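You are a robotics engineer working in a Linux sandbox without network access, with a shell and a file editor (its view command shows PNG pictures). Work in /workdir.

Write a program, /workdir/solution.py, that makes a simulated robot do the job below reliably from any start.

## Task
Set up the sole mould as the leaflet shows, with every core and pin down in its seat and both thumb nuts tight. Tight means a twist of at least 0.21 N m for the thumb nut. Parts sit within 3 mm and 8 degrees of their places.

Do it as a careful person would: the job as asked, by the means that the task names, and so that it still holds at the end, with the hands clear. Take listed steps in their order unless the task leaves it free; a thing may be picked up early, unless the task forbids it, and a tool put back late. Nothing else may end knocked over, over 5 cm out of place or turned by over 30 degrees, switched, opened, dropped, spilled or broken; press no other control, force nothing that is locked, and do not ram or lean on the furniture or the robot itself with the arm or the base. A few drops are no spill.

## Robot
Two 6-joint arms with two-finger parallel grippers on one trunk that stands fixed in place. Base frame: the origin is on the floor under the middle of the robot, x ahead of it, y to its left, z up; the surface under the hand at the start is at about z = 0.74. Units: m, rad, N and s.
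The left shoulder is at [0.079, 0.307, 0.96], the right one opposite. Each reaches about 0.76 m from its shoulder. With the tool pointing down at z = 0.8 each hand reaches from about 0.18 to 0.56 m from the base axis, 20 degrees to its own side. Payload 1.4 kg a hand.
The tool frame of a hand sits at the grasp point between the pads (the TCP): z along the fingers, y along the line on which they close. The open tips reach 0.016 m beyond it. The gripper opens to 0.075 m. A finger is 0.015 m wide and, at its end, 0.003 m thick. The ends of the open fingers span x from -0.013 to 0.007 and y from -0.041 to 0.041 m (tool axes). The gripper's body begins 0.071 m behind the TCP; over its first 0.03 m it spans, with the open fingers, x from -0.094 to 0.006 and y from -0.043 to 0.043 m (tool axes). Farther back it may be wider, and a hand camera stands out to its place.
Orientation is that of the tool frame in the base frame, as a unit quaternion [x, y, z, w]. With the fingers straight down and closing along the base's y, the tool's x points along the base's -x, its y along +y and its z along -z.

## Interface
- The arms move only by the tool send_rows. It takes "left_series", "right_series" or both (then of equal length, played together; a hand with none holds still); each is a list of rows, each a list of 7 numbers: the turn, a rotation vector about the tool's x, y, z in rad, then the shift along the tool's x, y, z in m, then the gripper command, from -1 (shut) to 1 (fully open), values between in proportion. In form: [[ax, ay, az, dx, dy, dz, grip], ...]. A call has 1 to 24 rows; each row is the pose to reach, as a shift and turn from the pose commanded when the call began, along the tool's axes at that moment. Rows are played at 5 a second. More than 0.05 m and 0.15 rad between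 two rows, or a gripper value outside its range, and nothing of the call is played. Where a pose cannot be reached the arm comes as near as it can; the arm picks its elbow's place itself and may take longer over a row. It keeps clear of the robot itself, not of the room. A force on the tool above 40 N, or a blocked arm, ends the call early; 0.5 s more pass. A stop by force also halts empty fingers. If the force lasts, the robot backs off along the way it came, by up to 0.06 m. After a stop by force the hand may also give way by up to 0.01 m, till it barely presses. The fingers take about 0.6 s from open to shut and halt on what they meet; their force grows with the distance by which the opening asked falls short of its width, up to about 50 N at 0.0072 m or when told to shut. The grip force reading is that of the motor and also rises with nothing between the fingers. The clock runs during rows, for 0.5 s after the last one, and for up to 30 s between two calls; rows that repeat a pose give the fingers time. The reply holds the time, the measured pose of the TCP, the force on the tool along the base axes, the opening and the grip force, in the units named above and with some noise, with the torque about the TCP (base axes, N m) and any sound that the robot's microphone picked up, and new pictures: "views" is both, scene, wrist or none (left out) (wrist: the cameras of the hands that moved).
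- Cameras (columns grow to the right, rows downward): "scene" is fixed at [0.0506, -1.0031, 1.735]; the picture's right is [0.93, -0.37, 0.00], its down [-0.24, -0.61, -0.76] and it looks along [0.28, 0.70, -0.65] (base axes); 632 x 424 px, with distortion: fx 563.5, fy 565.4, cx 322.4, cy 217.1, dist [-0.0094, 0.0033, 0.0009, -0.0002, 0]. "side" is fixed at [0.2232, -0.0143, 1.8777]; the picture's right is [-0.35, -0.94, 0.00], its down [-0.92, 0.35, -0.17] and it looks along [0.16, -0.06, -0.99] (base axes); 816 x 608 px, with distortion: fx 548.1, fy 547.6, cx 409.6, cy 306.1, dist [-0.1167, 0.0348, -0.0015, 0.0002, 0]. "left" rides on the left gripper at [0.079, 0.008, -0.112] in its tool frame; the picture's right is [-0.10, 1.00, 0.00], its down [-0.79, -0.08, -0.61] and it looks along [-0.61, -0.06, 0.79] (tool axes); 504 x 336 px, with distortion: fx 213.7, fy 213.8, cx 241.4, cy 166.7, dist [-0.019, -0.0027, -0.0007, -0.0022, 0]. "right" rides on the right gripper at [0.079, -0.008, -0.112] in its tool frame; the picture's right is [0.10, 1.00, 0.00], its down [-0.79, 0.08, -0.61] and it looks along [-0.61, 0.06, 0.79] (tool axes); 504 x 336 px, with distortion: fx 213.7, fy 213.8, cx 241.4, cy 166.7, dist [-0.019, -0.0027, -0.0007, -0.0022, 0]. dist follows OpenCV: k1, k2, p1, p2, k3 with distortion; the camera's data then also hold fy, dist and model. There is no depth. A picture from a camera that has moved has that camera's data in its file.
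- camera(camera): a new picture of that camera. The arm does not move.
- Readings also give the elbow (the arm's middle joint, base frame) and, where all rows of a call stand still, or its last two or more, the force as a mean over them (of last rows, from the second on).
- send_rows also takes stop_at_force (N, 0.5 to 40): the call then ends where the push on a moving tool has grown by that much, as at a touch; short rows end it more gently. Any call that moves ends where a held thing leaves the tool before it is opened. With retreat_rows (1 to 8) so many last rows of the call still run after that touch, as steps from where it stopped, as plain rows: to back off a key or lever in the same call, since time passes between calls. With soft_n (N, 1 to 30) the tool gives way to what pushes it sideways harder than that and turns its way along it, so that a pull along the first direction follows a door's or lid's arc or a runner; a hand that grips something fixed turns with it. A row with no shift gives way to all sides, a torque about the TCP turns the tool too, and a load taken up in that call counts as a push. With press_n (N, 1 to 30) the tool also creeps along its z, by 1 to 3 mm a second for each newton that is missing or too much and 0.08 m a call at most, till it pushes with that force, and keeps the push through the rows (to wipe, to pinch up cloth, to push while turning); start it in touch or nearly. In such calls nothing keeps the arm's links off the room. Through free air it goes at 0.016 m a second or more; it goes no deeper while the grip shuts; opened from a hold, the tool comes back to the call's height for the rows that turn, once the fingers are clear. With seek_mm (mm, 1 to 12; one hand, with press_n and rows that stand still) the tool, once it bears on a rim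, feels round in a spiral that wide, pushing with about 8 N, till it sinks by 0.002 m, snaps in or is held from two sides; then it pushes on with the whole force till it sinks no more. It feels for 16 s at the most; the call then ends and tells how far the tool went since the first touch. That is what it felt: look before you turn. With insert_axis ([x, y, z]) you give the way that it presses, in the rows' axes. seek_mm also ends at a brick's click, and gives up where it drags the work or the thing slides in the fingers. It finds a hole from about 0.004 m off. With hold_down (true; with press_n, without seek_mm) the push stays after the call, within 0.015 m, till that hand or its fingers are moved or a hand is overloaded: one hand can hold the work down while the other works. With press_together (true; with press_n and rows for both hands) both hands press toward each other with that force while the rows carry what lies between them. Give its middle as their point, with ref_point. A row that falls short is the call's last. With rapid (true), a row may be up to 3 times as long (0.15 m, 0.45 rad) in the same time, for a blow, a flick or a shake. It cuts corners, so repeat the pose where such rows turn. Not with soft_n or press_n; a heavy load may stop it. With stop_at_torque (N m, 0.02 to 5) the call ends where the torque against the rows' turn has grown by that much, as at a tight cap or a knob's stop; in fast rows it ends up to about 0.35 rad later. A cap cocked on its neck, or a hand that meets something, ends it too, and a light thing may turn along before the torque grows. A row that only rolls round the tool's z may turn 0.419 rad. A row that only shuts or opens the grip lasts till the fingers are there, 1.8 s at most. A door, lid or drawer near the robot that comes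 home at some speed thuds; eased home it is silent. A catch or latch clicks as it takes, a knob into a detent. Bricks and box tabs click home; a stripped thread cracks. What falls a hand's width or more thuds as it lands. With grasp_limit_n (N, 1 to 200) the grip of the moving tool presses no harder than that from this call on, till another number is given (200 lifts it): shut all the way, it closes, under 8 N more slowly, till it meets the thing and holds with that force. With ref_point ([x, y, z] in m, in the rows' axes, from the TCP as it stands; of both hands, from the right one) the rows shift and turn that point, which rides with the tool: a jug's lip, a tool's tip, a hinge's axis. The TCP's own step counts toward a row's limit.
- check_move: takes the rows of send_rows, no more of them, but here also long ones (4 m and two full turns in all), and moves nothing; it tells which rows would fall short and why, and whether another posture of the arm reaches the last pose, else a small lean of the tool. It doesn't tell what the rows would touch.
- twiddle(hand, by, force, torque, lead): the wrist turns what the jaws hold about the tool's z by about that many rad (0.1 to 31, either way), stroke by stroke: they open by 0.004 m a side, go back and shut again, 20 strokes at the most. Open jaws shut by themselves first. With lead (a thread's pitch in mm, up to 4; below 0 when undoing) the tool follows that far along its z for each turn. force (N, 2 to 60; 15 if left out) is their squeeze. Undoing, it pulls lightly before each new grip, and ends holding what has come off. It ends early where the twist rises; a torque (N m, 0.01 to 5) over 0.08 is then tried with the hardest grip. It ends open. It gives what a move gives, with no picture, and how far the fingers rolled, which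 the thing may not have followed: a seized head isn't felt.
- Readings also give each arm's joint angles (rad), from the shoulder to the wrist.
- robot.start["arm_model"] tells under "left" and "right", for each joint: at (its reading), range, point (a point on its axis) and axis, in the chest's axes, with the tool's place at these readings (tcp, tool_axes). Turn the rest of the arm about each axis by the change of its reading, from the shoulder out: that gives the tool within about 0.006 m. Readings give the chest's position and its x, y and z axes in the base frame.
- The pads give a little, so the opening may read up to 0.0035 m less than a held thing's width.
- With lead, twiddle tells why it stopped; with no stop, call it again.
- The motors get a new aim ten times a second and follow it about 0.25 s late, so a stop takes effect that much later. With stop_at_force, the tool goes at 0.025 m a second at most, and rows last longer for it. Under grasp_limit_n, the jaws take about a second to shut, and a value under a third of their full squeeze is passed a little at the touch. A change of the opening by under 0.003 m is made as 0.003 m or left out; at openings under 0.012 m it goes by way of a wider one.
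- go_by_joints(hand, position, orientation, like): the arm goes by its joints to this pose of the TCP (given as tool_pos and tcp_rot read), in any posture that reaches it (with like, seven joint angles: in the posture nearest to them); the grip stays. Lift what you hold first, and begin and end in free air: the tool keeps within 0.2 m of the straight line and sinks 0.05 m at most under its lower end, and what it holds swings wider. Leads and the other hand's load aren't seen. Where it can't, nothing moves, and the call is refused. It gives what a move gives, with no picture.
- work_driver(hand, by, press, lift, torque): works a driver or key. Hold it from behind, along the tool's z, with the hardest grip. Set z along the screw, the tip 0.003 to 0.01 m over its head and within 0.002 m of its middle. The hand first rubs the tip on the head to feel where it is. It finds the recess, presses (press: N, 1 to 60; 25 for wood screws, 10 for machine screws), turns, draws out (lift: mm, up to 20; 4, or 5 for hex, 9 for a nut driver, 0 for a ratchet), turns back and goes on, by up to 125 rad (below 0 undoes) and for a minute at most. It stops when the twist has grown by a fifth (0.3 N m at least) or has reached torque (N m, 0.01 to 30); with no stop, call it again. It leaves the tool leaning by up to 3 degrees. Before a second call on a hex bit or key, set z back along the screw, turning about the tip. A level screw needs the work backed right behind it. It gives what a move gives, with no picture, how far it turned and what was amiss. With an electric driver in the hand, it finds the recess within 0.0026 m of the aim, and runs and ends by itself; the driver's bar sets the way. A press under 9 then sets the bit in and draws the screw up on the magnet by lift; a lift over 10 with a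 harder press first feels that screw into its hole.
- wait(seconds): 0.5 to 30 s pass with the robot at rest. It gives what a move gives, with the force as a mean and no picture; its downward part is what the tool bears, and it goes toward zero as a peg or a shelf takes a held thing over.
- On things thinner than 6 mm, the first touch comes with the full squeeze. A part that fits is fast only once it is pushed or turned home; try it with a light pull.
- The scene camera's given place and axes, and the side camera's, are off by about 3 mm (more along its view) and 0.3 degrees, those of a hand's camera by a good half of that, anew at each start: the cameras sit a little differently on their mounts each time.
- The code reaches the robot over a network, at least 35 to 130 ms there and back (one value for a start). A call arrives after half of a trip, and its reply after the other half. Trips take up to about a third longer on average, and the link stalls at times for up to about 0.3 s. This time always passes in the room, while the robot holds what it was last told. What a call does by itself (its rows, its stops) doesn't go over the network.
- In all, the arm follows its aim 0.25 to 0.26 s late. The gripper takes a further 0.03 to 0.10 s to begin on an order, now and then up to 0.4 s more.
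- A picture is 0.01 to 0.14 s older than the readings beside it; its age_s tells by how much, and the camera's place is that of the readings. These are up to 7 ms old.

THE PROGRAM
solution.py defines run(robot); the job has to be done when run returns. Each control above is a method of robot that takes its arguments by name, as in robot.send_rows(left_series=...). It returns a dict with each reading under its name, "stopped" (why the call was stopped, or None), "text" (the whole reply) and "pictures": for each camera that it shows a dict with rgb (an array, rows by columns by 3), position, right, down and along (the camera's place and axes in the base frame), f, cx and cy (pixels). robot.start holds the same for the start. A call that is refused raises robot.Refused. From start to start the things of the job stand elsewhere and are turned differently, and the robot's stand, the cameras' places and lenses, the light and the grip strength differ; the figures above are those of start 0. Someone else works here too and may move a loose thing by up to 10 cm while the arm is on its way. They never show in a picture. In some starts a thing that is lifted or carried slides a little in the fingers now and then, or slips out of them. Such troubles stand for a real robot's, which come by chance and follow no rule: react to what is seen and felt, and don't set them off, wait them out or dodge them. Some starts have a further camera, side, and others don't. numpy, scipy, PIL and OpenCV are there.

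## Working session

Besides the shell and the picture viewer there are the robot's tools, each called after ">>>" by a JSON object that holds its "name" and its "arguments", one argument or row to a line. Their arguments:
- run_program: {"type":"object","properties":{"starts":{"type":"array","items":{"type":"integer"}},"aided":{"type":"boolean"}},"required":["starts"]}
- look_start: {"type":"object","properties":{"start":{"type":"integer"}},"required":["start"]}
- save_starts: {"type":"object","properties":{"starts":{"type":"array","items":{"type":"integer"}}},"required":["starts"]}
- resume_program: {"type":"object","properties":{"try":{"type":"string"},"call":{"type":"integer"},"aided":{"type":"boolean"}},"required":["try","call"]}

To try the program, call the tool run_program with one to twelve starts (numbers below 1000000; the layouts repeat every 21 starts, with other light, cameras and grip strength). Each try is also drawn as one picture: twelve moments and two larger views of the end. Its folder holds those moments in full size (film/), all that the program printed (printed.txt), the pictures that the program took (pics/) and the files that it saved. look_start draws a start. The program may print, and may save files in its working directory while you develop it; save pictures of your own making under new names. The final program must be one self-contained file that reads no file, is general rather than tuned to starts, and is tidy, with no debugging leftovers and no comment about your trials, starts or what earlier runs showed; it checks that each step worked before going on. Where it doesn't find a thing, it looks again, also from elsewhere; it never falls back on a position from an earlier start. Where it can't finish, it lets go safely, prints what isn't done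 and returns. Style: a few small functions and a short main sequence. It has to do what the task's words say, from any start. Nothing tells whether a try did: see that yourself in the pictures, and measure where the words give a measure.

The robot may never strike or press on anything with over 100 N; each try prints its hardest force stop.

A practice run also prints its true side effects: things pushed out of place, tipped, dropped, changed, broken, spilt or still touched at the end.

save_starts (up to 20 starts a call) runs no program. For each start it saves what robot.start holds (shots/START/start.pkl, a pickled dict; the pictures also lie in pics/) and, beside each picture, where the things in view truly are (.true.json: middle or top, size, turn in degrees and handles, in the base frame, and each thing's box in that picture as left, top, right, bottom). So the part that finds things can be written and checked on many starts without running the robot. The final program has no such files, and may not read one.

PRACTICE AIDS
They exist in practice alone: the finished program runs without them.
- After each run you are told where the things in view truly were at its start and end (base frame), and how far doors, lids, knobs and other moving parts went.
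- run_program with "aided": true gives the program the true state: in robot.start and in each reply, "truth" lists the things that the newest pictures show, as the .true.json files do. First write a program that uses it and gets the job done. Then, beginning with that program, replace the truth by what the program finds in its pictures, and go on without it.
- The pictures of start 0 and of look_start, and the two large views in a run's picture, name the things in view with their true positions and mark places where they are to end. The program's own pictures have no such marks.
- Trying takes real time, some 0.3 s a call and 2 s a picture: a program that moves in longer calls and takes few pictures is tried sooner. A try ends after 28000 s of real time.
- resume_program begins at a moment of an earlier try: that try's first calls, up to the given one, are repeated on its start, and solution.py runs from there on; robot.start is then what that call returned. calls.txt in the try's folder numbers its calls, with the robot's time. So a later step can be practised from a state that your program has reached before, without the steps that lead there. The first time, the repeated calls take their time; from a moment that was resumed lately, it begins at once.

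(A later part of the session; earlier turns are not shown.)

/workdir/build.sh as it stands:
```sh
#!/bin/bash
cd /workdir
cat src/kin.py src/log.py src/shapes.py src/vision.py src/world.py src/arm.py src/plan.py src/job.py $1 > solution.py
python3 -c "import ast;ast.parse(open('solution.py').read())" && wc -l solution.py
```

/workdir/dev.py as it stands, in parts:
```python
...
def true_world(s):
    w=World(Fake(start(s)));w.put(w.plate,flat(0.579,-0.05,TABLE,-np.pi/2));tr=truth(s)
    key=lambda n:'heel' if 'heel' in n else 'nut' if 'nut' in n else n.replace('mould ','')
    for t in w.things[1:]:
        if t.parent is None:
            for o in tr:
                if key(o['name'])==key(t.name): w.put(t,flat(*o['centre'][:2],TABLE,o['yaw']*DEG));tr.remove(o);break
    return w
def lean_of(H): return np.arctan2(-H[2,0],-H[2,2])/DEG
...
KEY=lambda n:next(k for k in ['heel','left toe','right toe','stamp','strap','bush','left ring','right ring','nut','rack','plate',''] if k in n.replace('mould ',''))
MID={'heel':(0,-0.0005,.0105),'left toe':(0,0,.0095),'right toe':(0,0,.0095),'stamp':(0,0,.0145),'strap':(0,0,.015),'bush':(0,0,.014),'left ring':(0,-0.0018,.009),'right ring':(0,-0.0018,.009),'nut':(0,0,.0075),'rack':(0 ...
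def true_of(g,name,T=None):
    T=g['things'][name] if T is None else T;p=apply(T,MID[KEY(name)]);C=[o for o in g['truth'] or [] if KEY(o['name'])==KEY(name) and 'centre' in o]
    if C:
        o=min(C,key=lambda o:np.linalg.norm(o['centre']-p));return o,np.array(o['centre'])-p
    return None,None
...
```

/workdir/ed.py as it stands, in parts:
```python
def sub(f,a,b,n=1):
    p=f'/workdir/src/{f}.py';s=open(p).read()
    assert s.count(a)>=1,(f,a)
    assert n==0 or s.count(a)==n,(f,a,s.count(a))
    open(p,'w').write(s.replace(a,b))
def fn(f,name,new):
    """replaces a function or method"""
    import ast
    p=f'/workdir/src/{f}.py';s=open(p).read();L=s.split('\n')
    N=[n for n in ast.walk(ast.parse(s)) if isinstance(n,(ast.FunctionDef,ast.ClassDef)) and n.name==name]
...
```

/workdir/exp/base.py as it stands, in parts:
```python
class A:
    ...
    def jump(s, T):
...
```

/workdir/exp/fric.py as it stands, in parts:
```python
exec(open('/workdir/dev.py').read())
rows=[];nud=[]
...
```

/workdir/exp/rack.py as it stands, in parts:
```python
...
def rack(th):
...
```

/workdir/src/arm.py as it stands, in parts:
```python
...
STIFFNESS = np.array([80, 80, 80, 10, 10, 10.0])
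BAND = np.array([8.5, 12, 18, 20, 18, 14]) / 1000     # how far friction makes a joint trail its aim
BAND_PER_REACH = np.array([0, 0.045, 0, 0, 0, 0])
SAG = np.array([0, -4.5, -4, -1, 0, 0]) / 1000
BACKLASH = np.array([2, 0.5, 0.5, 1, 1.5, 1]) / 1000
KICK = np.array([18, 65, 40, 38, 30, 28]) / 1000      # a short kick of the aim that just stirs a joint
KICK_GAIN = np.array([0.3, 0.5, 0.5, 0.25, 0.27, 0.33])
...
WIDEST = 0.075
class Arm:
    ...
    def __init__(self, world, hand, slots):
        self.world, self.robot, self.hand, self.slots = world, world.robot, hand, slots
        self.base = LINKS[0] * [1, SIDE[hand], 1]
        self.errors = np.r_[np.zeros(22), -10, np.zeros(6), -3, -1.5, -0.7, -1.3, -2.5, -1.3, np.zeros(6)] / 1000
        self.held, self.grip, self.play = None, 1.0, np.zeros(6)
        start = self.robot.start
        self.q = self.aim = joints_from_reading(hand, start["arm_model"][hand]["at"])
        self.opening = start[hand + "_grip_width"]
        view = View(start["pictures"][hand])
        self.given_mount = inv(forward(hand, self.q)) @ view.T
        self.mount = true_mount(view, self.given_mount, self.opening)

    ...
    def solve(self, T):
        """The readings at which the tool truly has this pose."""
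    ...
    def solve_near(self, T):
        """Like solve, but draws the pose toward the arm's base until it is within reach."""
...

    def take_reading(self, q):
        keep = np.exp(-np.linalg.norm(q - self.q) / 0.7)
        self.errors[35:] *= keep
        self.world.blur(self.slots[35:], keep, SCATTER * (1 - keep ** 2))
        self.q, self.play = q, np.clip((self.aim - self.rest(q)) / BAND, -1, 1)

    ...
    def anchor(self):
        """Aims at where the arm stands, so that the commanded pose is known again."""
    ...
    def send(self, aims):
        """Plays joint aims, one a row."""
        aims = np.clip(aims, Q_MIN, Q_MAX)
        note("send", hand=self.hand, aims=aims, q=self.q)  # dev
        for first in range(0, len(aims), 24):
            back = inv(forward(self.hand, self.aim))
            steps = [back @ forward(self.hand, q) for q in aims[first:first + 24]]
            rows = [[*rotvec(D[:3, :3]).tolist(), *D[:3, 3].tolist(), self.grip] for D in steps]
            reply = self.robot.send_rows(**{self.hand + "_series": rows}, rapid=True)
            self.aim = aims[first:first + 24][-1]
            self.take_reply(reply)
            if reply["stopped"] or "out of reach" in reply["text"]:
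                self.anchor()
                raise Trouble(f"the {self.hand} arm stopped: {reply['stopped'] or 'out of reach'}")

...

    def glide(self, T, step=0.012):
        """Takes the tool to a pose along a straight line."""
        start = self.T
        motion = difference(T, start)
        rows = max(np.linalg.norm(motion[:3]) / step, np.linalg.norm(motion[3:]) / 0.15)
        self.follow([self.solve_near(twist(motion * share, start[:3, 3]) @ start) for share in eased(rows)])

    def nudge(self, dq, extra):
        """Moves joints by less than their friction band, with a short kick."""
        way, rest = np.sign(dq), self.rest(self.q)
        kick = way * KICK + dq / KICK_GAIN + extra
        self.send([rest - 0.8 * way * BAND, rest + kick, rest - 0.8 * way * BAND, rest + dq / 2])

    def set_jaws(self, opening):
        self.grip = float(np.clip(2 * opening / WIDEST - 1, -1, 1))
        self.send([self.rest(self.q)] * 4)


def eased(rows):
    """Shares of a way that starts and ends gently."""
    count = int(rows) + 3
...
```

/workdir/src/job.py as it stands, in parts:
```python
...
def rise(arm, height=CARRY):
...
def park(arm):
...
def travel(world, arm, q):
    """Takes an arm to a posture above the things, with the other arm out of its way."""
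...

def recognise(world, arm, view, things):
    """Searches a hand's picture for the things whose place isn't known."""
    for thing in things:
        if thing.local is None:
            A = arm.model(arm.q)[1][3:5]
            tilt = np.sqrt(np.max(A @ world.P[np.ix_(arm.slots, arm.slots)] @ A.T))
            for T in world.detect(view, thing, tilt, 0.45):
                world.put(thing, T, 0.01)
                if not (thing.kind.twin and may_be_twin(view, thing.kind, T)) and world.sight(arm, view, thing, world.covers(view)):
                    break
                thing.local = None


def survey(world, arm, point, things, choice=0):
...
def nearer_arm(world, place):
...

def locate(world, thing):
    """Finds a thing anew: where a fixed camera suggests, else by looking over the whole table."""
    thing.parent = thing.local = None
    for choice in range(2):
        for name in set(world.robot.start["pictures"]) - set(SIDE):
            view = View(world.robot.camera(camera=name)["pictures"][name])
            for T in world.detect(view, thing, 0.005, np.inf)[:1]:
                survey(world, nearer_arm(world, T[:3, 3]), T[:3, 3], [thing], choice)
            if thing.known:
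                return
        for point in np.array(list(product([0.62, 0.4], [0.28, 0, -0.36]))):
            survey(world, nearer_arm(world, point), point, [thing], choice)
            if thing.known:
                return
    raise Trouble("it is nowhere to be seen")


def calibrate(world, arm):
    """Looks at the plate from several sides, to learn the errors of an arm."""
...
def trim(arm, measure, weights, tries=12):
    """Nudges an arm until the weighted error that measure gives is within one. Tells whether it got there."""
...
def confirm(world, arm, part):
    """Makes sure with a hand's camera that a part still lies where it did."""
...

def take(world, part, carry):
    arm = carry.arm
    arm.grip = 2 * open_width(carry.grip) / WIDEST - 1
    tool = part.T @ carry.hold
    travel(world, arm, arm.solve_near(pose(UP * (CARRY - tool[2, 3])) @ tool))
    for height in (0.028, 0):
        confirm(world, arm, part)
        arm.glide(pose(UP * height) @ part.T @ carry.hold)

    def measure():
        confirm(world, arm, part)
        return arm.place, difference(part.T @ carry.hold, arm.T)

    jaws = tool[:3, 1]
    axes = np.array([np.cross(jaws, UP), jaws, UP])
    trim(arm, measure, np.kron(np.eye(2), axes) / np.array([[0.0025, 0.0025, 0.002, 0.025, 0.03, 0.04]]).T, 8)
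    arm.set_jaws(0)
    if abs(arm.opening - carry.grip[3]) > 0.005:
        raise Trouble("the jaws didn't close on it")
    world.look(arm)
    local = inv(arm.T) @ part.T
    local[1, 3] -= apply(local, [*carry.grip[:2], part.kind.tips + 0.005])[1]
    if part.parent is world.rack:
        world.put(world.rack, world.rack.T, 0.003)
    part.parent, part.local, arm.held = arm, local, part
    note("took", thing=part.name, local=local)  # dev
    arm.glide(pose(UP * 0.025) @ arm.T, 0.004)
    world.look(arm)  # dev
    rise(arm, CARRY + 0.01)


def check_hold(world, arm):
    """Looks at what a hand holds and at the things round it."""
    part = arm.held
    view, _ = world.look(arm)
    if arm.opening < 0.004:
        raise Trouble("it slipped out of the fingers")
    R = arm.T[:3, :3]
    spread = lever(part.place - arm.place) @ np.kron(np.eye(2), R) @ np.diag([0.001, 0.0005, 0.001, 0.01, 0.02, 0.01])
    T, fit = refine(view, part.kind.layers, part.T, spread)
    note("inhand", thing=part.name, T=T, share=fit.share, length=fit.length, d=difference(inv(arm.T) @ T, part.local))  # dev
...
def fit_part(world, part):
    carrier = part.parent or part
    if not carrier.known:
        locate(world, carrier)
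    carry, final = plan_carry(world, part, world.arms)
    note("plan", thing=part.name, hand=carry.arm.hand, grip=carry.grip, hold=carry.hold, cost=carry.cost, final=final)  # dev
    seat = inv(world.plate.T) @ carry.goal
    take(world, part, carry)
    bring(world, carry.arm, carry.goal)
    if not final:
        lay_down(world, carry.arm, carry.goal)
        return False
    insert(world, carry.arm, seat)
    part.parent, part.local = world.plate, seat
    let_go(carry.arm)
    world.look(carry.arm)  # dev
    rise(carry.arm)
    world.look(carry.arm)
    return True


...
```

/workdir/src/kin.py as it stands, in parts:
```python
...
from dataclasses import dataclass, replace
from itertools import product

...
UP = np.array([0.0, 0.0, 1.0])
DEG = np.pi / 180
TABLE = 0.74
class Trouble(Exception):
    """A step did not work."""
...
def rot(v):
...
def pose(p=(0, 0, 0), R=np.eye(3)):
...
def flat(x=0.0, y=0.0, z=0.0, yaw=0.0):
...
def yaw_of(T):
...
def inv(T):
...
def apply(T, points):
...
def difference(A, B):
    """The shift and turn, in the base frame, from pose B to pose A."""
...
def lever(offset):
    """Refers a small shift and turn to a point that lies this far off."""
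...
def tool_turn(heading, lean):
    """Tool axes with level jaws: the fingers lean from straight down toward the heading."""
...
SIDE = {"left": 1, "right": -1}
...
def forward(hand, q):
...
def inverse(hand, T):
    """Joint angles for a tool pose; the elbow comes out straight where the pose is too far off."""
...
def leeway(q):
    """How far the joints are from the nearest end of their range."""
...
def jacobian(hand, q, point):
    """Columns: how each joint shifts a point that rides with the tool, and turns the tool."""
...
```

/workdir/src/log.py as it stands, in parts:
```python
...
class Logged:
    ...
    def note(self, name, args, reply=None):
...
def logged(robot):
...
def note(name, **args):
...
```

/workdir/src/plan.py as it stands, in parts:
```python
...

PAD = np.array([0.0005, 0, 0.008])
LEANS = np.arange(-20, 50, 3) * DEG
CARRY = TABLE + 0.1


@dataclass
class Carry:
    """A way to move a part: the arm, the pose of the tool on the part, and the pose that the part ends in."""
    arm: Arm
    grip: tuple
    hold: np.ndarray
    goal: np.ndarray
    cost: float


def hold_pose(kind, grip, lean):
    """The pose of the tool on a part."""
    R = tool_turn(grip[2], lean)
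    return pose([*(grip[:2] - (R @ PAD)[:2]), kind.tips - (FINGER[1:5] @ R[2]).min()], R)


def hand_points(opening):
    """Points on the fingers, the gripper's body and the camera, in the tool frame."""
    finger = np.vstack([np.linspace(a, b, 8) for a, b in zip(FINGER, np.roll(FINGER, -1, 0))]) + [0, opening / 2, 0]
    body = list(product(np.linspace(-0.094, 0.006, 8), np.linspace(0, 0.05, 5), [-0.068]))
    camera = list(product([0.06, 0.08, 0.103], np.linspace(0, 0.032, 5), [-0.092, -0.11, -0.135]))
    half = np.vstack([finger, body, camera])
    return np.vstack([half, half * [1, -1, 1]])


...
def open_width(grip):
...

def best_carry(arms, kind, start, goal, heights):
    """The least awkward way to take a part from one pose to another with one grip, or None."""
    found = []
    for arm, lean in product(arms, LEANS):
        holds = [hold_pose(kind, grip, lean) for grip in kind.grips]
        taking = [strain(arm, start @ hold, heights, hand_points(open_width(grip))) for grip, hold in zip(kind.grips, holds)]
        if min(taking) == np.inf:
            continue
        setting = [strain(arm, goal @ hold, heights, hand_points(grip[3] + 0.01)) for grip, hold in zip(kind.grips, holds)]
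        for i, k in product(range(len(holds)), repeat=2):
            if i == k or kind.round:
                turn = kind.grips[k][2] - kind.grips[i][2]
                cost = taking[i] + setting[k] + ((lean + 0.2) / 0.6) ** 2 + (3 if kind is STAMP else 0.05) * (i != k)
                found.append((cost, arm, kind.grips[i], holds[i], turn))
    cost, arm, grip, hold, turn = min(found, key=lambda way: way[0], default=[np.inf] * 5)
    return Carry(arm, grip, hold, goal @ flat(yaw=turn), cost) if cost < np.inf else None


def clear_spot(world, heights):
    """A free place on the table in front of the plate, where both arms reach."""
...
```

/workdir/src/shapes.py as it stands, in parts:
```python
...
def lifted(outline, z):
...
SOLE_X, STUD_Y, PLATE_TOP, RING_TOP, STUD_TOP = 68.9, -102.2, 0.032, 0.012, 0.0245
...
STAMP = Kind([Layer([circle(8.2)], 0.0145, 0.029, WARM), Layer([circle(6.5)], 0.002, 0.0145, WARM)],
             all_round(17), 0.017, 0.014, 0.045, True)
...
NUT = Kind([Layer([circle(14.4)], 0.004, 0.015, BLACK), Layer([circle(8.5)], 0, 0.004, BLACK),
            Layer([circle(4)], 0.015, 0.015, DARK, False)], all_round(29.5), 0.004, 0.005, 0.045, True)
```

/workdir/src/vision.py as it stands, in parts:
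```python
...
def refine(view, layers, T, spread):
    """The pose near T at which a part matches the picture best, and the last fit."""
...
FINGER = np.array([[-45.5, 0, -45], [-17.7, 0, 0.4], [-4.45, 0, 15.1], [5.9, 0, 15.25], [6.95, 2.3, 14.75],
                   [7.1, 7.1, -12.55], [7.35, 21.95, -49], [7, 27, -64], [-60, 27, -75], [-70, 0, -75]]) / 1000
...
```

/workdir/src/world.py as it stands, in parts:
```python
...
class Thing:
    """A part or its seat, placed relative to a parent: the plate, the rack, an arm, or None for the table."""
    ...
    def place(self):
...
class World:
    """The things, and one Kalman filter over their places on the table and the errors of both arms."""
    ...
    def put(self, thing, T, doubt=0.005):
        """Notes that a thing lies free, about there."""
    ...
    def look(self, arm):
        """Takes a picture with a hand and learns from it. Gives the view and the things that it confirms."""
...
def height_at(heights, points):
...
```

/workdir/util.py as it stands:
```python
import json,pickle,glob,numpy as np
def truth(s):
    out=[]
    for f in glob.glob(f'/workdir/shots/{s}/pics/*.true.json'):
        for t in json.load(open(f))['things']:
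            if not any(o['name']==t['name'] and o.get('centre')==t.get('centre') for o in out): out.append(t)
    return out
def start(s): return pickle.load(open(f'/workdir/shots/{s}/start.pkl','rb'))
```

```bash
cd /workdir; python3 - <<'E'
from ed import *
sub('arm','''BAND = np.array([8.5, 12, 18, 20, 18, 14]) / 1000     # how far friction makes a joint trail its aim
BAND_PER_REACH = np.array([0, 0.045, 0, 0, 0, 0])''','''BAND = np.array([8.5, 14, 19, 21, 18, 14]) / 1000     # how far friction makes a joint trail its aim
BAND_PER_REACH = np.array([0, 0.04, 0, 0, 0, 0])''')
sub('arm','''    def take_reading(self, q):''','''    def band(self, q):
        return BAND + BAND_PER_REACH * np.linalg.norm(forward(self.hand, q)[:2, 3] - self.base[:2])

    def take_reading(self, q):''')
sub('arm','(self.aim - self.rest(q)) / BAND','(self.aim - self.rest(q)) / self.band(q)')
fn('arm','rest','''
    def rest(self, q, push=0.0):
        """The aim at which the joints just bear the load at q, and push the tool down with some force."""
        tool = forward(self.hand, q)
        torque = -jacobian(self.hand, q, tool[:3, 3])[2] * push
        if self.held:
            torque += jacobian(self.hand, q, (tool @ self.held.local)[:3, 3])[2] * self.held.kind.mass * 9.81
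        return q + SAG + torque / STIFFNESS
''')
sub('arm','rows}, rapid=True)','rows}, rapid=True, grasp_limit_n=self.squeeze)')
sub('arm','self.held, self.grip, self.play = None, 1.0, np.zeros(6)','self.held, self.jaws, self.squeeze, self.play = None, WIDEST, 200, np.zeros(6)')
sub('arm','*D[:3, 3].tolist(), self.grip]','*D[:3, 3].tolist(), min(2 * float(self.jaws) / WIDEST - 1, 1)]')
fn('arm','follow','''
    def follow(self, path, push=0.0):
        """Goes through joint angles, with the aim ahead by what friction and load take."""
        aims, way, last = [], np.zeros(6), self.q
        for q in path:
            way, last = np.clip(way + (q - last) / 0.005, -1, 1), q
            aims.append(self.rest(q, push) + way * self.band(q))
        self.send(aims + aims[-1:])
''')
sub('arm','def glide(self, T, step=0.012):','def glide(self, T, step=0.012, push=0.0):')
sub('arm','@ start) for share in eased(rows)])','@ start) for share in eased(rows)], push)')
fn('arm','nudge','''
    def nudge(self, dq, extra):
        """Moves joints by less than their friction band, with a short kick."""
        rest, band = self.rest(self.q), np.sign(dq) * self.band(self.q)
        self.send([rest - 0.8 * band, rest + KICK * band + dq / KICK_GAIN + extra, rest - 0.8 * band, rest + dq / 2])

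    def wiggle(self, T, push):
        """Presses toward a pose, with the joints rocking so that they don't stick."""
        q = self.solve(T)
        aim = self.rest(q, push) + np.clip((q - self.q) / 0.005, -1, 1) * self.band(q)
        rock = [BAND * [1, 0, 1, 1, 1, 1] * np.cos(k * np.pi / 2 + np.array([0, 0, 1.5, 1.5, 0, 1])) for k in range(8)]
        self.send([*(aim + np.array(rock)), aim])
''')
sub('arm',"KICK = np.array([18, 65, 40, 38, 30, 28]) / 1000      # a short kick of the aim that just stirs a joint","KICK = np.array([2.15, 1.8, 2.0, 1.8, 1.65, 1.95])     # a short kick of so many bands just stirs a joint")
fn('arm','set_jaws','''
    def set_jaws(self, opening, squeeze=200):
        self.jaws, self.squeeze = opening, squeeze
        self.send([self.rest(self.q)] * 4)
''')
s=open('src/plan.py').read()
s=s[:s.index('PAD = ')]+'''PAD = np.array([0.0005, 0, 0.008])
LEANS = np.arange(1, 50, 3) * DEG
CARRY = TABLE + 0.1
HOVER = 0.005


@dataclass
class Carry:
    """A way to move a part: the arm, its grip, the pose of the tool on the part, and the seat that the part ends in."""
    arm: Arm
    grip: tuple
    hold: np.ndarray
    goal: Thing
    cost: float


'''+s[s.index('def hold_pose'):]
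open('src/plan.py','w').write(s)
fn('plan','strain','''
def strain(arm, tool, heights, opening, lift=0.0):
    """How awkward a tool pose is, and that so much higher; infinite where it is out of reach or the hand would touch something."""
    points = apply(tool, hand_points(opening))
    if leeway(inverse(arm.hand, pose((arm.base - tool[:3, 3]) * 0.04) @ tool)) < -0.02 \\
            or np.any(points[:, 2] < height_at(heights, points) + 0.001):
        return np.inf
    room = leeway(arm.solve(pose(UP * lift) @ tool) - [0, 0, 0.09, 0, 0, 0])
    return 0.05 / room ** 2 if room > 0.1 else np.inf
''')
sub('plan','def hand_points(opening):','@lru_cache\ndef hand_points(opening):')
sub('kin','from itertools import product','from functools import lru_cache\nfrom itertools import product')
fn('plan','best_carry','''
def best_carry(world, start, goal, heights):
    """The least awkward way to take a part from a pose to a seat with one grip, or None."""
    kind, found = goal.kind, []
    for arm, lean in product(world.arms, LEANS):
        holds = [hold_pose(kind, grip, lean) for grip in kind.grips]
        taking = [strain(arm, start @ hold, heights, open_width(grip)) for grip, hold in zip(kind.grips, holds)]
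        if min(taking) == np.inf:
            continue
        setting = [strain(arm, goal.T @ hold, heights, grip[3] + 0.01, min(kind.depth, 0.02) + HOVER) for grip, hold in zip(kind.grips, holds)]
        for i, k in product(range(len(holds)), repeat=2):
            if i == k or kind.round:
                cost = taking[i] / 2 + setting[k] + ((lean + 0.2) / 0.6) ** 2 + (3 if kind is STAMP else 0.05) * (i != k)
                found.append((cost, arm, kind.grips[i], holds[i], kind.grips[k][2] - kind.grips[i][2]))
    cost, arm, grip, hold, turn = min(found, key=lambda way: way[0], default=[np.inf] * 5)
    return Carry(arm, grip, hold, replace(goal, local=goal.local @ flat(yaw=turn)), cost) if cost < np.inf else None
''')
fn('plan','plan_carry','''
def stops(world, part, heights):
    """Seats where a part may be left, to be taken up with another grip."""
    spot = flat(*clear_spot(world, heights), TABLE, yaw_of(world.plate.T))
    yaws = np.array([0] if part.kind.round else [0, 30, -30, 60, -60]) * DEG
    return [part.hole] if part.hole else [Thing(part.name, part.kind, None, spot @ flat(yaw=yaw)) for yaw in yaws]


def plan_carry(world, part, seat):
    """The next carry that brings a part toward its seat, or None."""
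    heights = world.heights([part])
    direct = best_carry(world, part.T, seat, heights)
    if direct and direct.cost < 4:
        return direct
    ways = [(direct.cost if direct else np.inf, direct)]
    for stop in stops(world, part, heights):
        first, second = best_carry(world, part.T, stop, heights), best_carry(world, stop.T, seat, heights)
        if first and second:
            ways.append((0.3 * first.cost + second.cost + 1, first))
    return min(ways, key=lambda way: way[0])[1]
''')
s=open('src/job.py').read()
s=s[:s.index('def take(')]+'''def take(world, part, carry):
    arm = carry.arm
    arm.jaws, tool = open_width(carry.grip), part.T @ carry.hold
    hover_over(world, arm, tool)
    for height in (0.028, 0):
        confirm(world, arm, part)
        arm.glide(pose(UP * height) @ part.T @ carry.hold)

    def measure():
        confirm(world, arm, part)
        return arm.place, difference(part.T @ carry.hold, arm.T)

    axes = np.array([np.cross(tool[:3, 1], UP), tool[:3, 1], UP])
    trim(arm, measure, np.kron(np.eye(2), axes) / np.array([[0.0025, 0.0025, 0.002, 0.025, 0.03, 0.04]]).T, 8)
    arm.set_jaws(0)
    if abs(arm.opening - carry.grip[3]) > 0.005:
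        arm.set_jaws(open_width(carry.grip))
        raise Trouble("the jaws didn't close on it")
    world.look(arm)
    local = inv(arm.T) @ part.T
    local[1, 3] -= apply(local, [*carry.grip[:2], part.kind.tips + 0.005])[1]
    if part.parent is world.rack:
        world.put(world.rack, world.rack.T, 0.003)
    part.parent, part.local, arm.held = arm, local, part
    note("took", thing=part.name, local=local)  # dev
    arm.glide(pose(UP * 0.025) @ arm.T, 0.004)
    check_hold(world, arm)
    rise(arm, CARRY + 0.01)


def check_hold(world, arm):
    """Looks at what a hand holds and at the things round it."""
    part = arm.held
    view, _ = world.look(arm)
    if arm.opening < 0.004:
        raise Trouble("it slipped out of the fingers")
    R = arm.T[:3, :3]
    spread = lever(part.place - arm.place) @ np.kron(np.eye(2), R) @ np.diag([0.001, 0.0005, 0.001, 0.01, 0.02, 0.01])
    T, fit = refine(view, part.kind.layers, part.T, spread)
    note("inhand", thing=part.name, T=T, share=fit.share, length=fit.length, d=difference(inv(arm.T) @ T, part.local))  # dev
    if fit.share > 0.5 and not part.kind.round:
        part.local = inv(arm.T) @ T


def bring(world, arm, goal):
    """Carries the held part to above its goal, keeping it on this side of the plate's far edge."""
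    part, plate = arm.held, world.plate.T
    beyond = apply(inv(plate) @ part.T, lifted(part.kind.layers[0].outlines[0], 0))[:, 1].max() - 0.125
    if beyond > 0:
        arm.glide(pose(-plate[:3, 1] * beyond) @ arm.T, 0.02)
    hover_over(world, arm, goal.T @ inv(part.local), CARRY + 0.01)
    check_hold(world, arm)


def let_go(arm):
    arm.held = None
    arm.set_jaws(arm.opening + 0.012)


def lay_down(world, arm, goal):
    """Sets the held part on the table."""
    part = arm.held
    arm.glide(pose(UP * 0.012) @ goal.T @ inv(part.local))
    arm.glide(pose(UP * -0.003) @ goal.T @ inv(part.local), 0.004)
    T = part.T
    world.put(part, flat(*T[:2, 3], TABLE, yaw_of(T)))
    let_go(arm)
    rise(arm)


# ---------------------------------------------------------------- seating a part

def lead_error(part, seat, height=0.0):
    """The leading point of a held part, and how it has to move to stand so high over its seat."""
    lead = pose(part.kind.lead)
    now = part.T @ lead
    return now[:3, 3], difference(pose(UP * height) @ seat.T @ lead, now)


def enter(world, arm, seat):
    """Lines the held part up over its seat and lowers it by the shoulder alone, so that no other joint can jump."""
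    part, depth = arm.held, seat.kind.depth
    arc = jacobian(arm.hand, arm.solve(seat.T @ inv(part.local)), apply(seat.T, part.kind.lead + UP * depth))[:3, 1]
    shear = np.eye(6)
    shear[:2, 2] = -arc[:2] / arc[2]

    def measure():
        check_hold(world, arm)
        point, error = lead_error(part, seat, depth)
        return point, error + np.r_[arc / arc[2] * HOVER, 0, 0, 0]

    arm.glide(pose(arc / arc[2] * HOVER + UP * depth) @ seat.T @ inv(part.local))
    yaw = 0.1 if part.kind.round else 0.008 if depth > 0.02 else 0.02
    trim(arm, measure, shear / np.array([[0.0006, 0.0006, 0.0035, 0.025, 0.025, yaw]]).T)
    fall = lead_error(part, seat, depth - 0.007)[1][2]
    arm.follow([arm.q + np.eye(6)[1] * fall / arc[2] * share for share in eased(2)], 0.5)


def insert(world, arm, seat):
    """Puts the held part down in its seat and lets go."""
    part = arm.held
    for _ in range(4):
        enter(world, arm, seat)
        note("lowered", thing=part.name, error=lead_error(part, seat)[1])  # dev
        world.look(arm)  # dev
        for push in (2, 5, 8):
            arm.wiggle(pose(UP * lead_error(part, seat)[1][2]) @ arm.T, push)
            world.look(arm)
            error = lead_error(part, seat)[1]
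            note("pushed", thing=part.name, error=error)  # dev
            if -error[2] < 0.0018 and np.linalg.norm(error[:2]) < 0.003:
                part.parent, part.local = seat.parent, seat.local
                let_go(arm)
                return
            if -error[2] > seat.kind.depth - 0.002:
                break
        arm.glide(pose(UP * (seat.kind.depth + 0.012 + error[2])) @ arm.T, 0.006)
    raise Trouble("it doesn't go into its seat")


def drag(world, part):
    """Draws a part that no grip reaches nearer, with the shut fingers laid over its far edge."""
    arm = nearer_arm(world, part.place)
    away = (part.place - arm.base) * [1, 1, 0]
    far, away = np.linalg.norm(away), away / np.linalg.norm(away)
    R = tool_turn(np.arctan2(away[1], away[0]), 62 * DEG) @ rot([0, 0, 108 * DEG])
    tip = FINGER[3:5].mean(0) * [0, np.sign(-R[2, 1]), 1]

    def tool(height, back=0.0):
        return pose(part.place + away * (0.016 - back) + UP * (part.kind.layers[0].top + height) - R @ tip, R)

    arm.jaws = 0
    hover_over(world, arm, tool(0))
    for height in (0.025, 0.01):
        confirm(world, arm, part)
        arm.glide(tool(height))
    confirm(world, arm, part)
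    arm.glide(tool(-0.002), 0.004, 1.5)
    world.look(arm)  # dev
    arm.glide(tool(-0.002, far - 0.635), 0.008, 1.5)
    world.put(part, pose(-away * (far - 0.635)) @ part.T, 0.01)
    world.look(arm)  # dev
    survey(world, arm, part.place, [part])
    confirm(world, arm, part)


def fit_part(world, part, seat):
    """Takes a part one step toward its seat."""
    if not (part.parent or part).known:
        locate(world, part.parent or part)
    carry = plan_carry(world, part, seat)
    if carry is None:
        return drag(world, part)
    note("plan", thing=part.name, hand=carry.arm.hand, grip=carry.grip, hold=carry.hold, cost=carry.cost, final=carry.goal.parent is world.plate)  # dev
    take(world, part, carry)
    bring(world, carry.arm, carry.goal)
    if carry.goal.parent is None:
        return lay_down(world, carry.arm, carry.goal)
    insert(world, carry.arm, carry.goal)
    world.look(carry.arm)  # dev
    rise(carry.arm)
    world.look(carry.arm)


# ---------------------------------------------------------------- turning the nuts

def tighten(world, nut):
    """Spins a nut down its stud, stroke by stroke with a light grip, and then twists it tight."""
    arm = nearer_arm(world, nut.place)
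    outward = np.arctan2(*(nut.place - arm.base)[1::-1])

    def tool(turn):
        seat = flat(*nut.place[:2], TABLE + PLATE_TOP + RING_TOP + 0.002)
        return seat @ hold_pose(NUT, (0, 0, outward + turn), 12 * DEG)

    def stroke(start, end, push=0.0):
        arm.follow([arm.solve_near(tool(start + (end - start) * share)) for share in eased(abs(end - start) / 0.26)], push)

    def measure():
        world.look(arm)
        return arm.place, difference(tool(SWEEP), arm.T)

    arm.jaws = 0.046
    hover_over(world, arm, tool(SWEEP))
    world.look(arm)
    arm.glide(tool(SWEEP))
    for _ in range(20):
        trim(arm, measure, np.diag(1 / np.array([0.0025, 0.0025, 0.0025, 0.04, 0.04, 0.3])), 4)
        arm.set_jaws(0, 10)
        stroke(SWEEP, -SWEEP, 1)
        torque = (arm.aim - arm.q - BAND)[5] * STIFFNESS[5]
        note("stroke", torque=torque, error=difference(tool(-SWEEP), arm.T), opening=arm.opening)  # dev
        world.look(arm)  # dev
        arm.set_jaws(0.046)
        stroke(-SWEEP, SWEEP)
        if torque > 0.12:
            break
    trim(arm, measure, np.diag(1 / np.array([0.0025, 0.0025, 0.0025, 0.04, 0.04, 0.3])), 4)
    arm.set_jaws(0)
    for _ in range(20):
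        before = arm.q[5]
        arm.send([arm.rest(arm.q) + np.eye(6)[5] * (BAND + TIGHT / STIFFNESS)] * 3)
        note("twist", turned=arm.q[5] - before, lag=arm.aim - arm.q)  # dev
        if arm.q[5] - before < 0.004:
            break
    arm.set_jaws(0.046)
    world.look(arm)  # dev
    rise(arm)
    world.look(arm)  # dev


def fill(world, seat):
    loose = [part for part in world.parts if part.kind is seat.kind and part.parent is not world.plate]
    part = min(loose, key=lambda part: part.place[0] if part.known else np.inf)
    for _ in range(5):
        try:
            if part.parent is not world.plate:
                fit_part(world, part, seat)
            if part.parent is world.plate:
                if part.kind is NUT:
                    tighten(world, part)
                return
        except Trouble as trouble:
            note("trouble", thing=part.name, text=str(trouble))  # dev
            for arm in world.arms:
                if arm.held:
                    let_go(arm)
                    part.parent = part.local = None


def run(robot):
    robot = logged(robot)  # dev
    world = World(robot)
    for arm in world.arms:
        arm.anchor()
    locate(world, world.plate)
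    for arm in world.arms[::-1]:
        calibrate(world, arm)
        survey(world, arm, [0.55, 0.33 * SIDE[arm.hand]], world.things)
    for seat in world.seats:
        fill(world, seat)
    for arm in world.arms:
        park(arm)
'''
s=s.replace('''def recognise(''','''def hover_over(world, arm, tool, height=CARRY):
    travel(world, arm, arm.solve_near(pose(UP * (height - tool[2, 3])) @ tool))


def recognise(''').replace('''turning the nuts

''','''turning the nuts

SWEEP = 98 * DEG
TIGHT = 0.45


''')
open('src/job.py','w').write(s)
E
./build.sh; cat > exp/plans.py <<'E'
exec(open('/workdir/dev.py').read())
for s in STARTS:
    w=true_world(s);out=[];t0=time.time()
    for seat in w.seats:
        part=min([p for p in w.parts if p.kind is seat.kind and p.parent is not w.plate],key=lambda p:p.place[0]);o=''
        for _ in range(3):
            c=plan_carry(w,part,seat)
            if c is None:
                o+='X';a=(part.place-w.arms[0].base)*[1,1,0];w.put(part,pose(a*(0.635/np.linalg.norm(a)-1))@part.T);continue
            o+=f"{c.arm.hand[0]}{lean_of(c.hold):.0f}({c.cost:.1f})";part.parent,part.local=c.goal.parent,c.goal.local
            if part.parent is w.plate: break
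        part.parent,part.local=seat.parent,seat.local;out.append(o)
    print(s,' '.join(out),f'{time.time()-t0:.0f}s')
E
(echo "STARTS=range(0,21,2)"; cat exp/plans.py; cat <<'E'
for nut in w.seats[-2:]:
    arm=nearer_arm(w,nut.place);outward=np.arctan2(*(nut.place-arm.base)[1::-1])
    for t in (98,50,0,-50,-98): print(arm.hand,t,arm.solve(flat(*nut.place[:2],TABLE+PLATE_TOP+RING_TOP+0.002)@hold_pose(NUT,(0,0,outward+t*DEG),12*DEG)))
arm=w.arms[0]
for tilt in (55,62,68):
  for r in (0.748,0.70,0.65):
    R=tool_turn(-0.1,tilt*DEG)@rot([0,0,108*DEG]);T=pose(arm.base*[1,1,0]+rot([0,0,-0.1])@[r,0,0.755]-R@[0,0,0.015],R);print(tilt,r,arm.solve(T),apply(T,hand_points(0))[:,2].min())
E
) | python3 -
```

```text
1393 solution.py
0 l22(1.2) l46(3.4) l43(2.8) l1(0.5)r31(1.8) r31(1.8) r16(0.9) r37(2.3) r34(1.9) r25(1.3) r22(1.2) r25(1.4) l25(1.4) r16(0.9) l31(1.7) Xl37(2.3) 6s
2 l22(1.2) l46(3.4) l43(2.8) l13(0.7)r31(1.8) r31(1.8) r16(0.9) r37(2.3) r34(2.0) r25(1.3) r22(1.1) r22(1.2) l25(1.4) r16(0.9) l43(2.8) l43(2.9) 5s
4 l22(1.2) l46(3.4) l43(2.8) l10(0.6)r31(1.8) r31(1.8) r16(0.9) r37(2.3) r34(2.0) r25(1.3) r22(1.2) r22(1.3) l25(1.4) r28(1.5) l31(1.8) l31(2.0) 5s
6 l22(1.2) l46(3.4) l43(2.8) l10(0.6)r31(1.8) r31(1.8) r16(1.0) r37(2.3) r34(2.0) r25(1.3) r22(1.2) r25(1.4) l25(1.4) r16(0.9) l31(1.8) l37(2.3) 5s
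8 l22(1.2) l46(3.4) l43(2.8) l1(0.4)r31(1.8) r31(1.8) r16(1.0) r37(2.3) r34(2.0) r25(1.3) r22(1.2) r22(1.3) l25(1.4) r16(0.9) l37(2.3) l49(3.7) 5s
10 l22(1.2) l46(3.4) l43(2.8) l1(0.4)r31(1.8) r31(1.8) r16(0.9) r37(2.3) r34(2.0) r25(1.3) r22(1.1) r22(1.2) l34(2.0) r16(0.9) Xl37(2.2) Xl37(2.3) 8s
12 l22(1.2) l46(3.4) l43(2.8) l1(0.3)r31(1.8) r31(1.8) r16(0.9) r37(2.3) r34(2.0) r25(1.3) r22(1.1) r22(1.2) l25(1.4) r16(0.9) l28(1.5) l34(2.2) 5s
14 l22(1.2) l46(3.4) l43(2.8) l1(0.4)r31(1.8) r31(1.8) r16(0.9) r37(2.3) r34(2.0) r25(1.3) r22(1.1) r22(1.2) l25(1.4) r16(0.9) l34(2.0) Xl37(2.3) 6s
16 l22(1.2) l46(3.4) l43(2.8) l1(0.4)r31(1.8) r31(1.8) r16(0.9) r37(2.3) r34(2.0) r25(1.3) r22(1.1) r22(1.2) l25(1.4) r16(0.9) l46(3.1) l49(3.4) 5s
18 l22(1.2) l46(3.4) l43(2.8) l1(0.4)r31(1.8) r31(1.8) r16(0.9) r37(2.3) r34(2.0) r25(1.3) r22(1.1) r22(1.2) l25(1.4) r16(0.9) l25(1.3) l40(2.4) 5s
20 l22(1.2) l46(3.4) l43(2.8) l1(0.4)r31(1.8) r31(1.8) r16(0.9) r37(2.3) r34(2.0) r25(1.3) r22(1.2) r22(1.3) l25(1.4) r16(0.9) l25(1.3) l43(3.0) 5s
left 98 [-0.5788  1.0934 -0.7197  1.2319  0.2023 -1.6985]
left 50 [-0.5822  1.0542 -0.6416  1.0291  0.153  -0.8513]
left 0 [-0.5932  1.0397 -0.6102  0.9401 -0.0055 -0.001 ]
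left -50 [-0.6042  1.054  -0.6415  1.0288 -0.1641  0.8501]
left -98 [-0.6076  1.0933 -0.7199  1.2322 -0.2135  1.6992]
right 98 [ 0.4257  0.8539 -0.2671  1.0194  0.2119 -1.6975]
right 50 [ 0.4219  0.829  -0.2189  0.832   0.1624 -0.8492]
right 0 [ 0.4098  0.82   -0.1986  0.7491  0.0039  0.0007]
right -50 [ 0.3976  0.8291 -0.219   0.8322 -0.1544  0.85  ]
right -98 [ 0.3938  0.854  -0.267   1.0193 -0.204   1.697 ]
55 0.748 [-0.1709  1.716  -1.3306  0.2366  0.0571  1.8428] 0.7398594508890056
55 0.7 [-0.1772  1.3133 -0.477  -0.2141  0.0622  1.8392] 0.7398594508890056
55 0.65 [-0.185   1.1453 -0.0942 -0.4286  0.0685  1.8346] 0.7398594508890056
62 0.748 [-0.1722  1.5901 -0.9549 -0.1355  0.0629  1.8495] 0.7263319803588778
62 0.7 [-0.1787  1.3351 -0.3905 -0.4446  0.0686  1.8464] 0.7263319803588778
62 0.65 [-0.1868  1.1885 -0.035  -0.6533  0.0758  1.8425] 0.7263319803588778
68 0.748 [-0.1731  1.6025 -0.8731 -0.3345  0.0671  1.8559] 0.7150696715297572
68 0.7 [-0.1798  1.3775 -0.3588 -0.6236  0.0733  1.8534] 0.7150696715297572
68 0.65 [-0.1881  1.2441 -0.0159 -0.8329  0.081   1.8501] 0.7150696715297572
```

```bash
cd /workdir; python3 - <<'E'
exec(open('dev.py').read())
w=true_world(0);arm=w.arms[0]
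for roll in (80,90):
 for tilt in (60,63,66):
  for r in (0.748,0.74,0.65):
    R=tool_turn(-0.1,tilt*DEG)@rot([0,0,roll*DEG]);tip = FINGER[3:5].mean(0) * [0, np.sign(-R[2, 1]), 1];T=pose(arm.base*[1,1,0]+rot([0,0,-0.1])@[r,0,0.755]-R@tip,R);print(roll,tilt,r,arm.solve(T),arm.solve(pose(UP*0.025)@T)[2].round(2),apply(T,hand_points(0))[:,2].min().round(4))
print(sorted(round(np.hypot(o['centre'][0]-0.06,o['centre'][1]-0.3),3) for s in range(21) for o in truth(s) if 'nut' in o['name'])[::-1])
E
```

```text
80 60 0.748 [-0.1726  1.716  -1.3306  0.1493  0.062   1.3584] -1.18 0.7531
80 60 0.74 [-0.1736  1.5628 -1.0126 -0.0155  0.0629  1.3579] -0.95 0.7531
80 60 0.65 [-0.1869  1.1462 -0.0963 -0.5148  0.0743  1.3511] -0.07 0.7531
80 63 0.748 [-0.1733  1.6244 -1.0938 -0.0483  0.0645  1.3614] -1.0 0.7489
80 63 0.74 [-0.1743  1.5361 -0.9078 -0.146   0.0654  1.361 ] -0.85 0.7489
80 63 0.65 [-0.1878  1.1616 -0.0659 -0.6129  0.0774  1.3547] -0.04 0.7489
80 66 0.748 [-0.1738  1.5966 -0.9857 -0.181   0.0667  1.3646] -0.9 0.7439
80 66 0.74 [-0.1749  1.528  -0.8392 -0.2589  0.0677  1.3642] -0.78 0.7439
80 66 0.65 [-0.1886  1.1816 -0.043  -0.7083  0.0802  1.3584] -0.01 0.7439
90 60 0.748 [-0.1746  1.6585 -1.185   0.0612  0.0637  1.532 ] -1.07 0.7541
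90 60 0.74 [-0.1756  1.5467 -0.9513 -0.0607  0.0646  1.5314] -0.89 0.7541
90 60 0.65 [-0.1894  1.1552 -0.0795 -0.5404  0.0764  1.5244] -0.05 0.7541
90 63 0.748 [-0.1752  1.6073 -1.0298 -0.0952  0.0662  1.5351] -0.95 0.7492
90 63 0.74 [-0.1762  1.5316 -0.869  -0.1802  0.0671  1.5346] -0.81 0.7492
90 63 0.65 [-0.1902  1.1732 -0.0534 -0.6369  0.0795  1.5281] -0.02 0.7492
90 66 0.748 [-0.1757  1.5939 -0.9503 -0.2137  0.0685  1.5383] -0.87 0.7441
90 66 0.74 [-0.1768  1.5305 -0.814  -0.2866  0.0694  1.5379] -0.75 0.7441
90 66 0.65 [-0.191   1.1957 -0.0347 -0.7307  0.0823  1.532 ] -0.0 0.7441
[np.float64(0.732), np.float64(0.726), np.float64(0.721), np.float64(0.715), np.float64(0.702), np.float64(0.701), np.float64(0.699), np.float64(0.697), np.float64(0.693), np.float64(0.687), np.float64(0.687), np.float64(0.684), np.float64(0.68), np.float64(0.675), np.float64(0.671), np.float64(0.67), np.float64(0.668), np.float64(0.663), np.float64(0.66), np.float64(0.657), np.float64(0.654), np.float64(0.644), np.float64(0.64), np.float64(0.638), np.float64(0.637), np.float64(0.635), np.float64(0.635), np.float64(0.632), np.float64(0.625), np.float64(0.622), np.float64(0.618), np.float64(0.611), np.float64(0.611), np.float64(0.611), np.float64(0.604), np.float64(0.596), np.float64(0.594), np.float64(0.581), np.float64(0.581), np.float64(0.579), np.float64(0.577), np.float64(0.555)]
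```

```bash
cd /workdir; python3 - <<'E'
from ed import *
fn('job','drag','''
def drag(world, part):
    """Draws a part that no grip reaches nearer, with the shut fingers laid over its far edge."""
    arm = nearer_arm(world, part.place)
    heading, heights = heading_to(arm, part.place), world.heights([part])
    away = rot(UP * heading)[:, 0]
    pull = away * min(0.635 - (part.place - arm.base) @ away, -0.03)

    def tool(R, height=0.0):
        tip = FINGER[3:5].mean(0) * [1, np.sign(-R[2, 1]), 1]
        return pose(part.place + away * 0.016 + UP * (part.kind.layers[0].top + height) - R @ tip, R)

    turns = [tool_turn(heading, 63 * DEG) @ rot(UP * roll) for roll in (np.pi / 2, -np.pi / 2)]
    turns = [R for R in turns if all(is_clear(pose(pull * k) @ tool(R, 0.002), heights, 0) for k in (0, 0.5, 1))]
    if not turns:
        raise Trouble("no grip reaches it")
    arm.jaws = 0
    hover_over(world, arm, tool(turns[0]))
    for height, push in ((0.025, 0), (0.01, 0), (-0.002, 1.5)):
        world.look(arm)
        arm.glide(tool(turns[0], height), 0.008, push)
    world.look(arm)  # dev
    arm.glide(pose(pull) @ tool(turns[0], -0.002), 0.008, 1.5)
    world.put(part, pose(pull) @ part.T, 0.01)
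    world.look(arm)  # dev
    survey(world, arm, part.place, [part])
    confirm(world, arm, part)
''')
sub('job','''def locate(''','''def heading_to(arm, place):
    return np.arctan2(*(place - arm.base)[1::-1])


def locate(''')
sub('job','outward = np.arctan2(*(nut.place - arm.base)[1::-1])','outward = heading_to(arm, nut.place)')
fn('plan','strain','''
def is_clear(tool, heights, opening):
    points = apply(tool, hand_points(opening))
    return np.all(points[:, 2] > height_at(heights, points) + 0.001)


def strain(arm, tool, heights, opening, lift=0.0):
    """How awkward it is to reach a tool pose and to lift from there; infinite where the hand would touch something."""
    if leeway(inverse(arm.hand, pose((arm.base - tool[:3, 3]) * 0.04) @ tool)) < -0.02 or not is_clear(tool, heights, opening):
        return np.inf
    room = leeway(arm.solve(pose(UP * lift) @ tool) - [0, 0, 0.09, 0, 0, 0])
    return 0.05 / room ** 2 if room > 0.1 else np.inf
''')
s=open('dev.py').read()
s=s.replace("p=apply(T,MID[KEY(name)]);C=","p=apply(flat(0.579,-0.05,TABLE,-np.pi/2)@inv(g['things']['plate'])@T,MID[KEY(name)]);C=")
open('dev.py','w').write(s)
E
./build.sh
```

```text
1402 solution.py
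```

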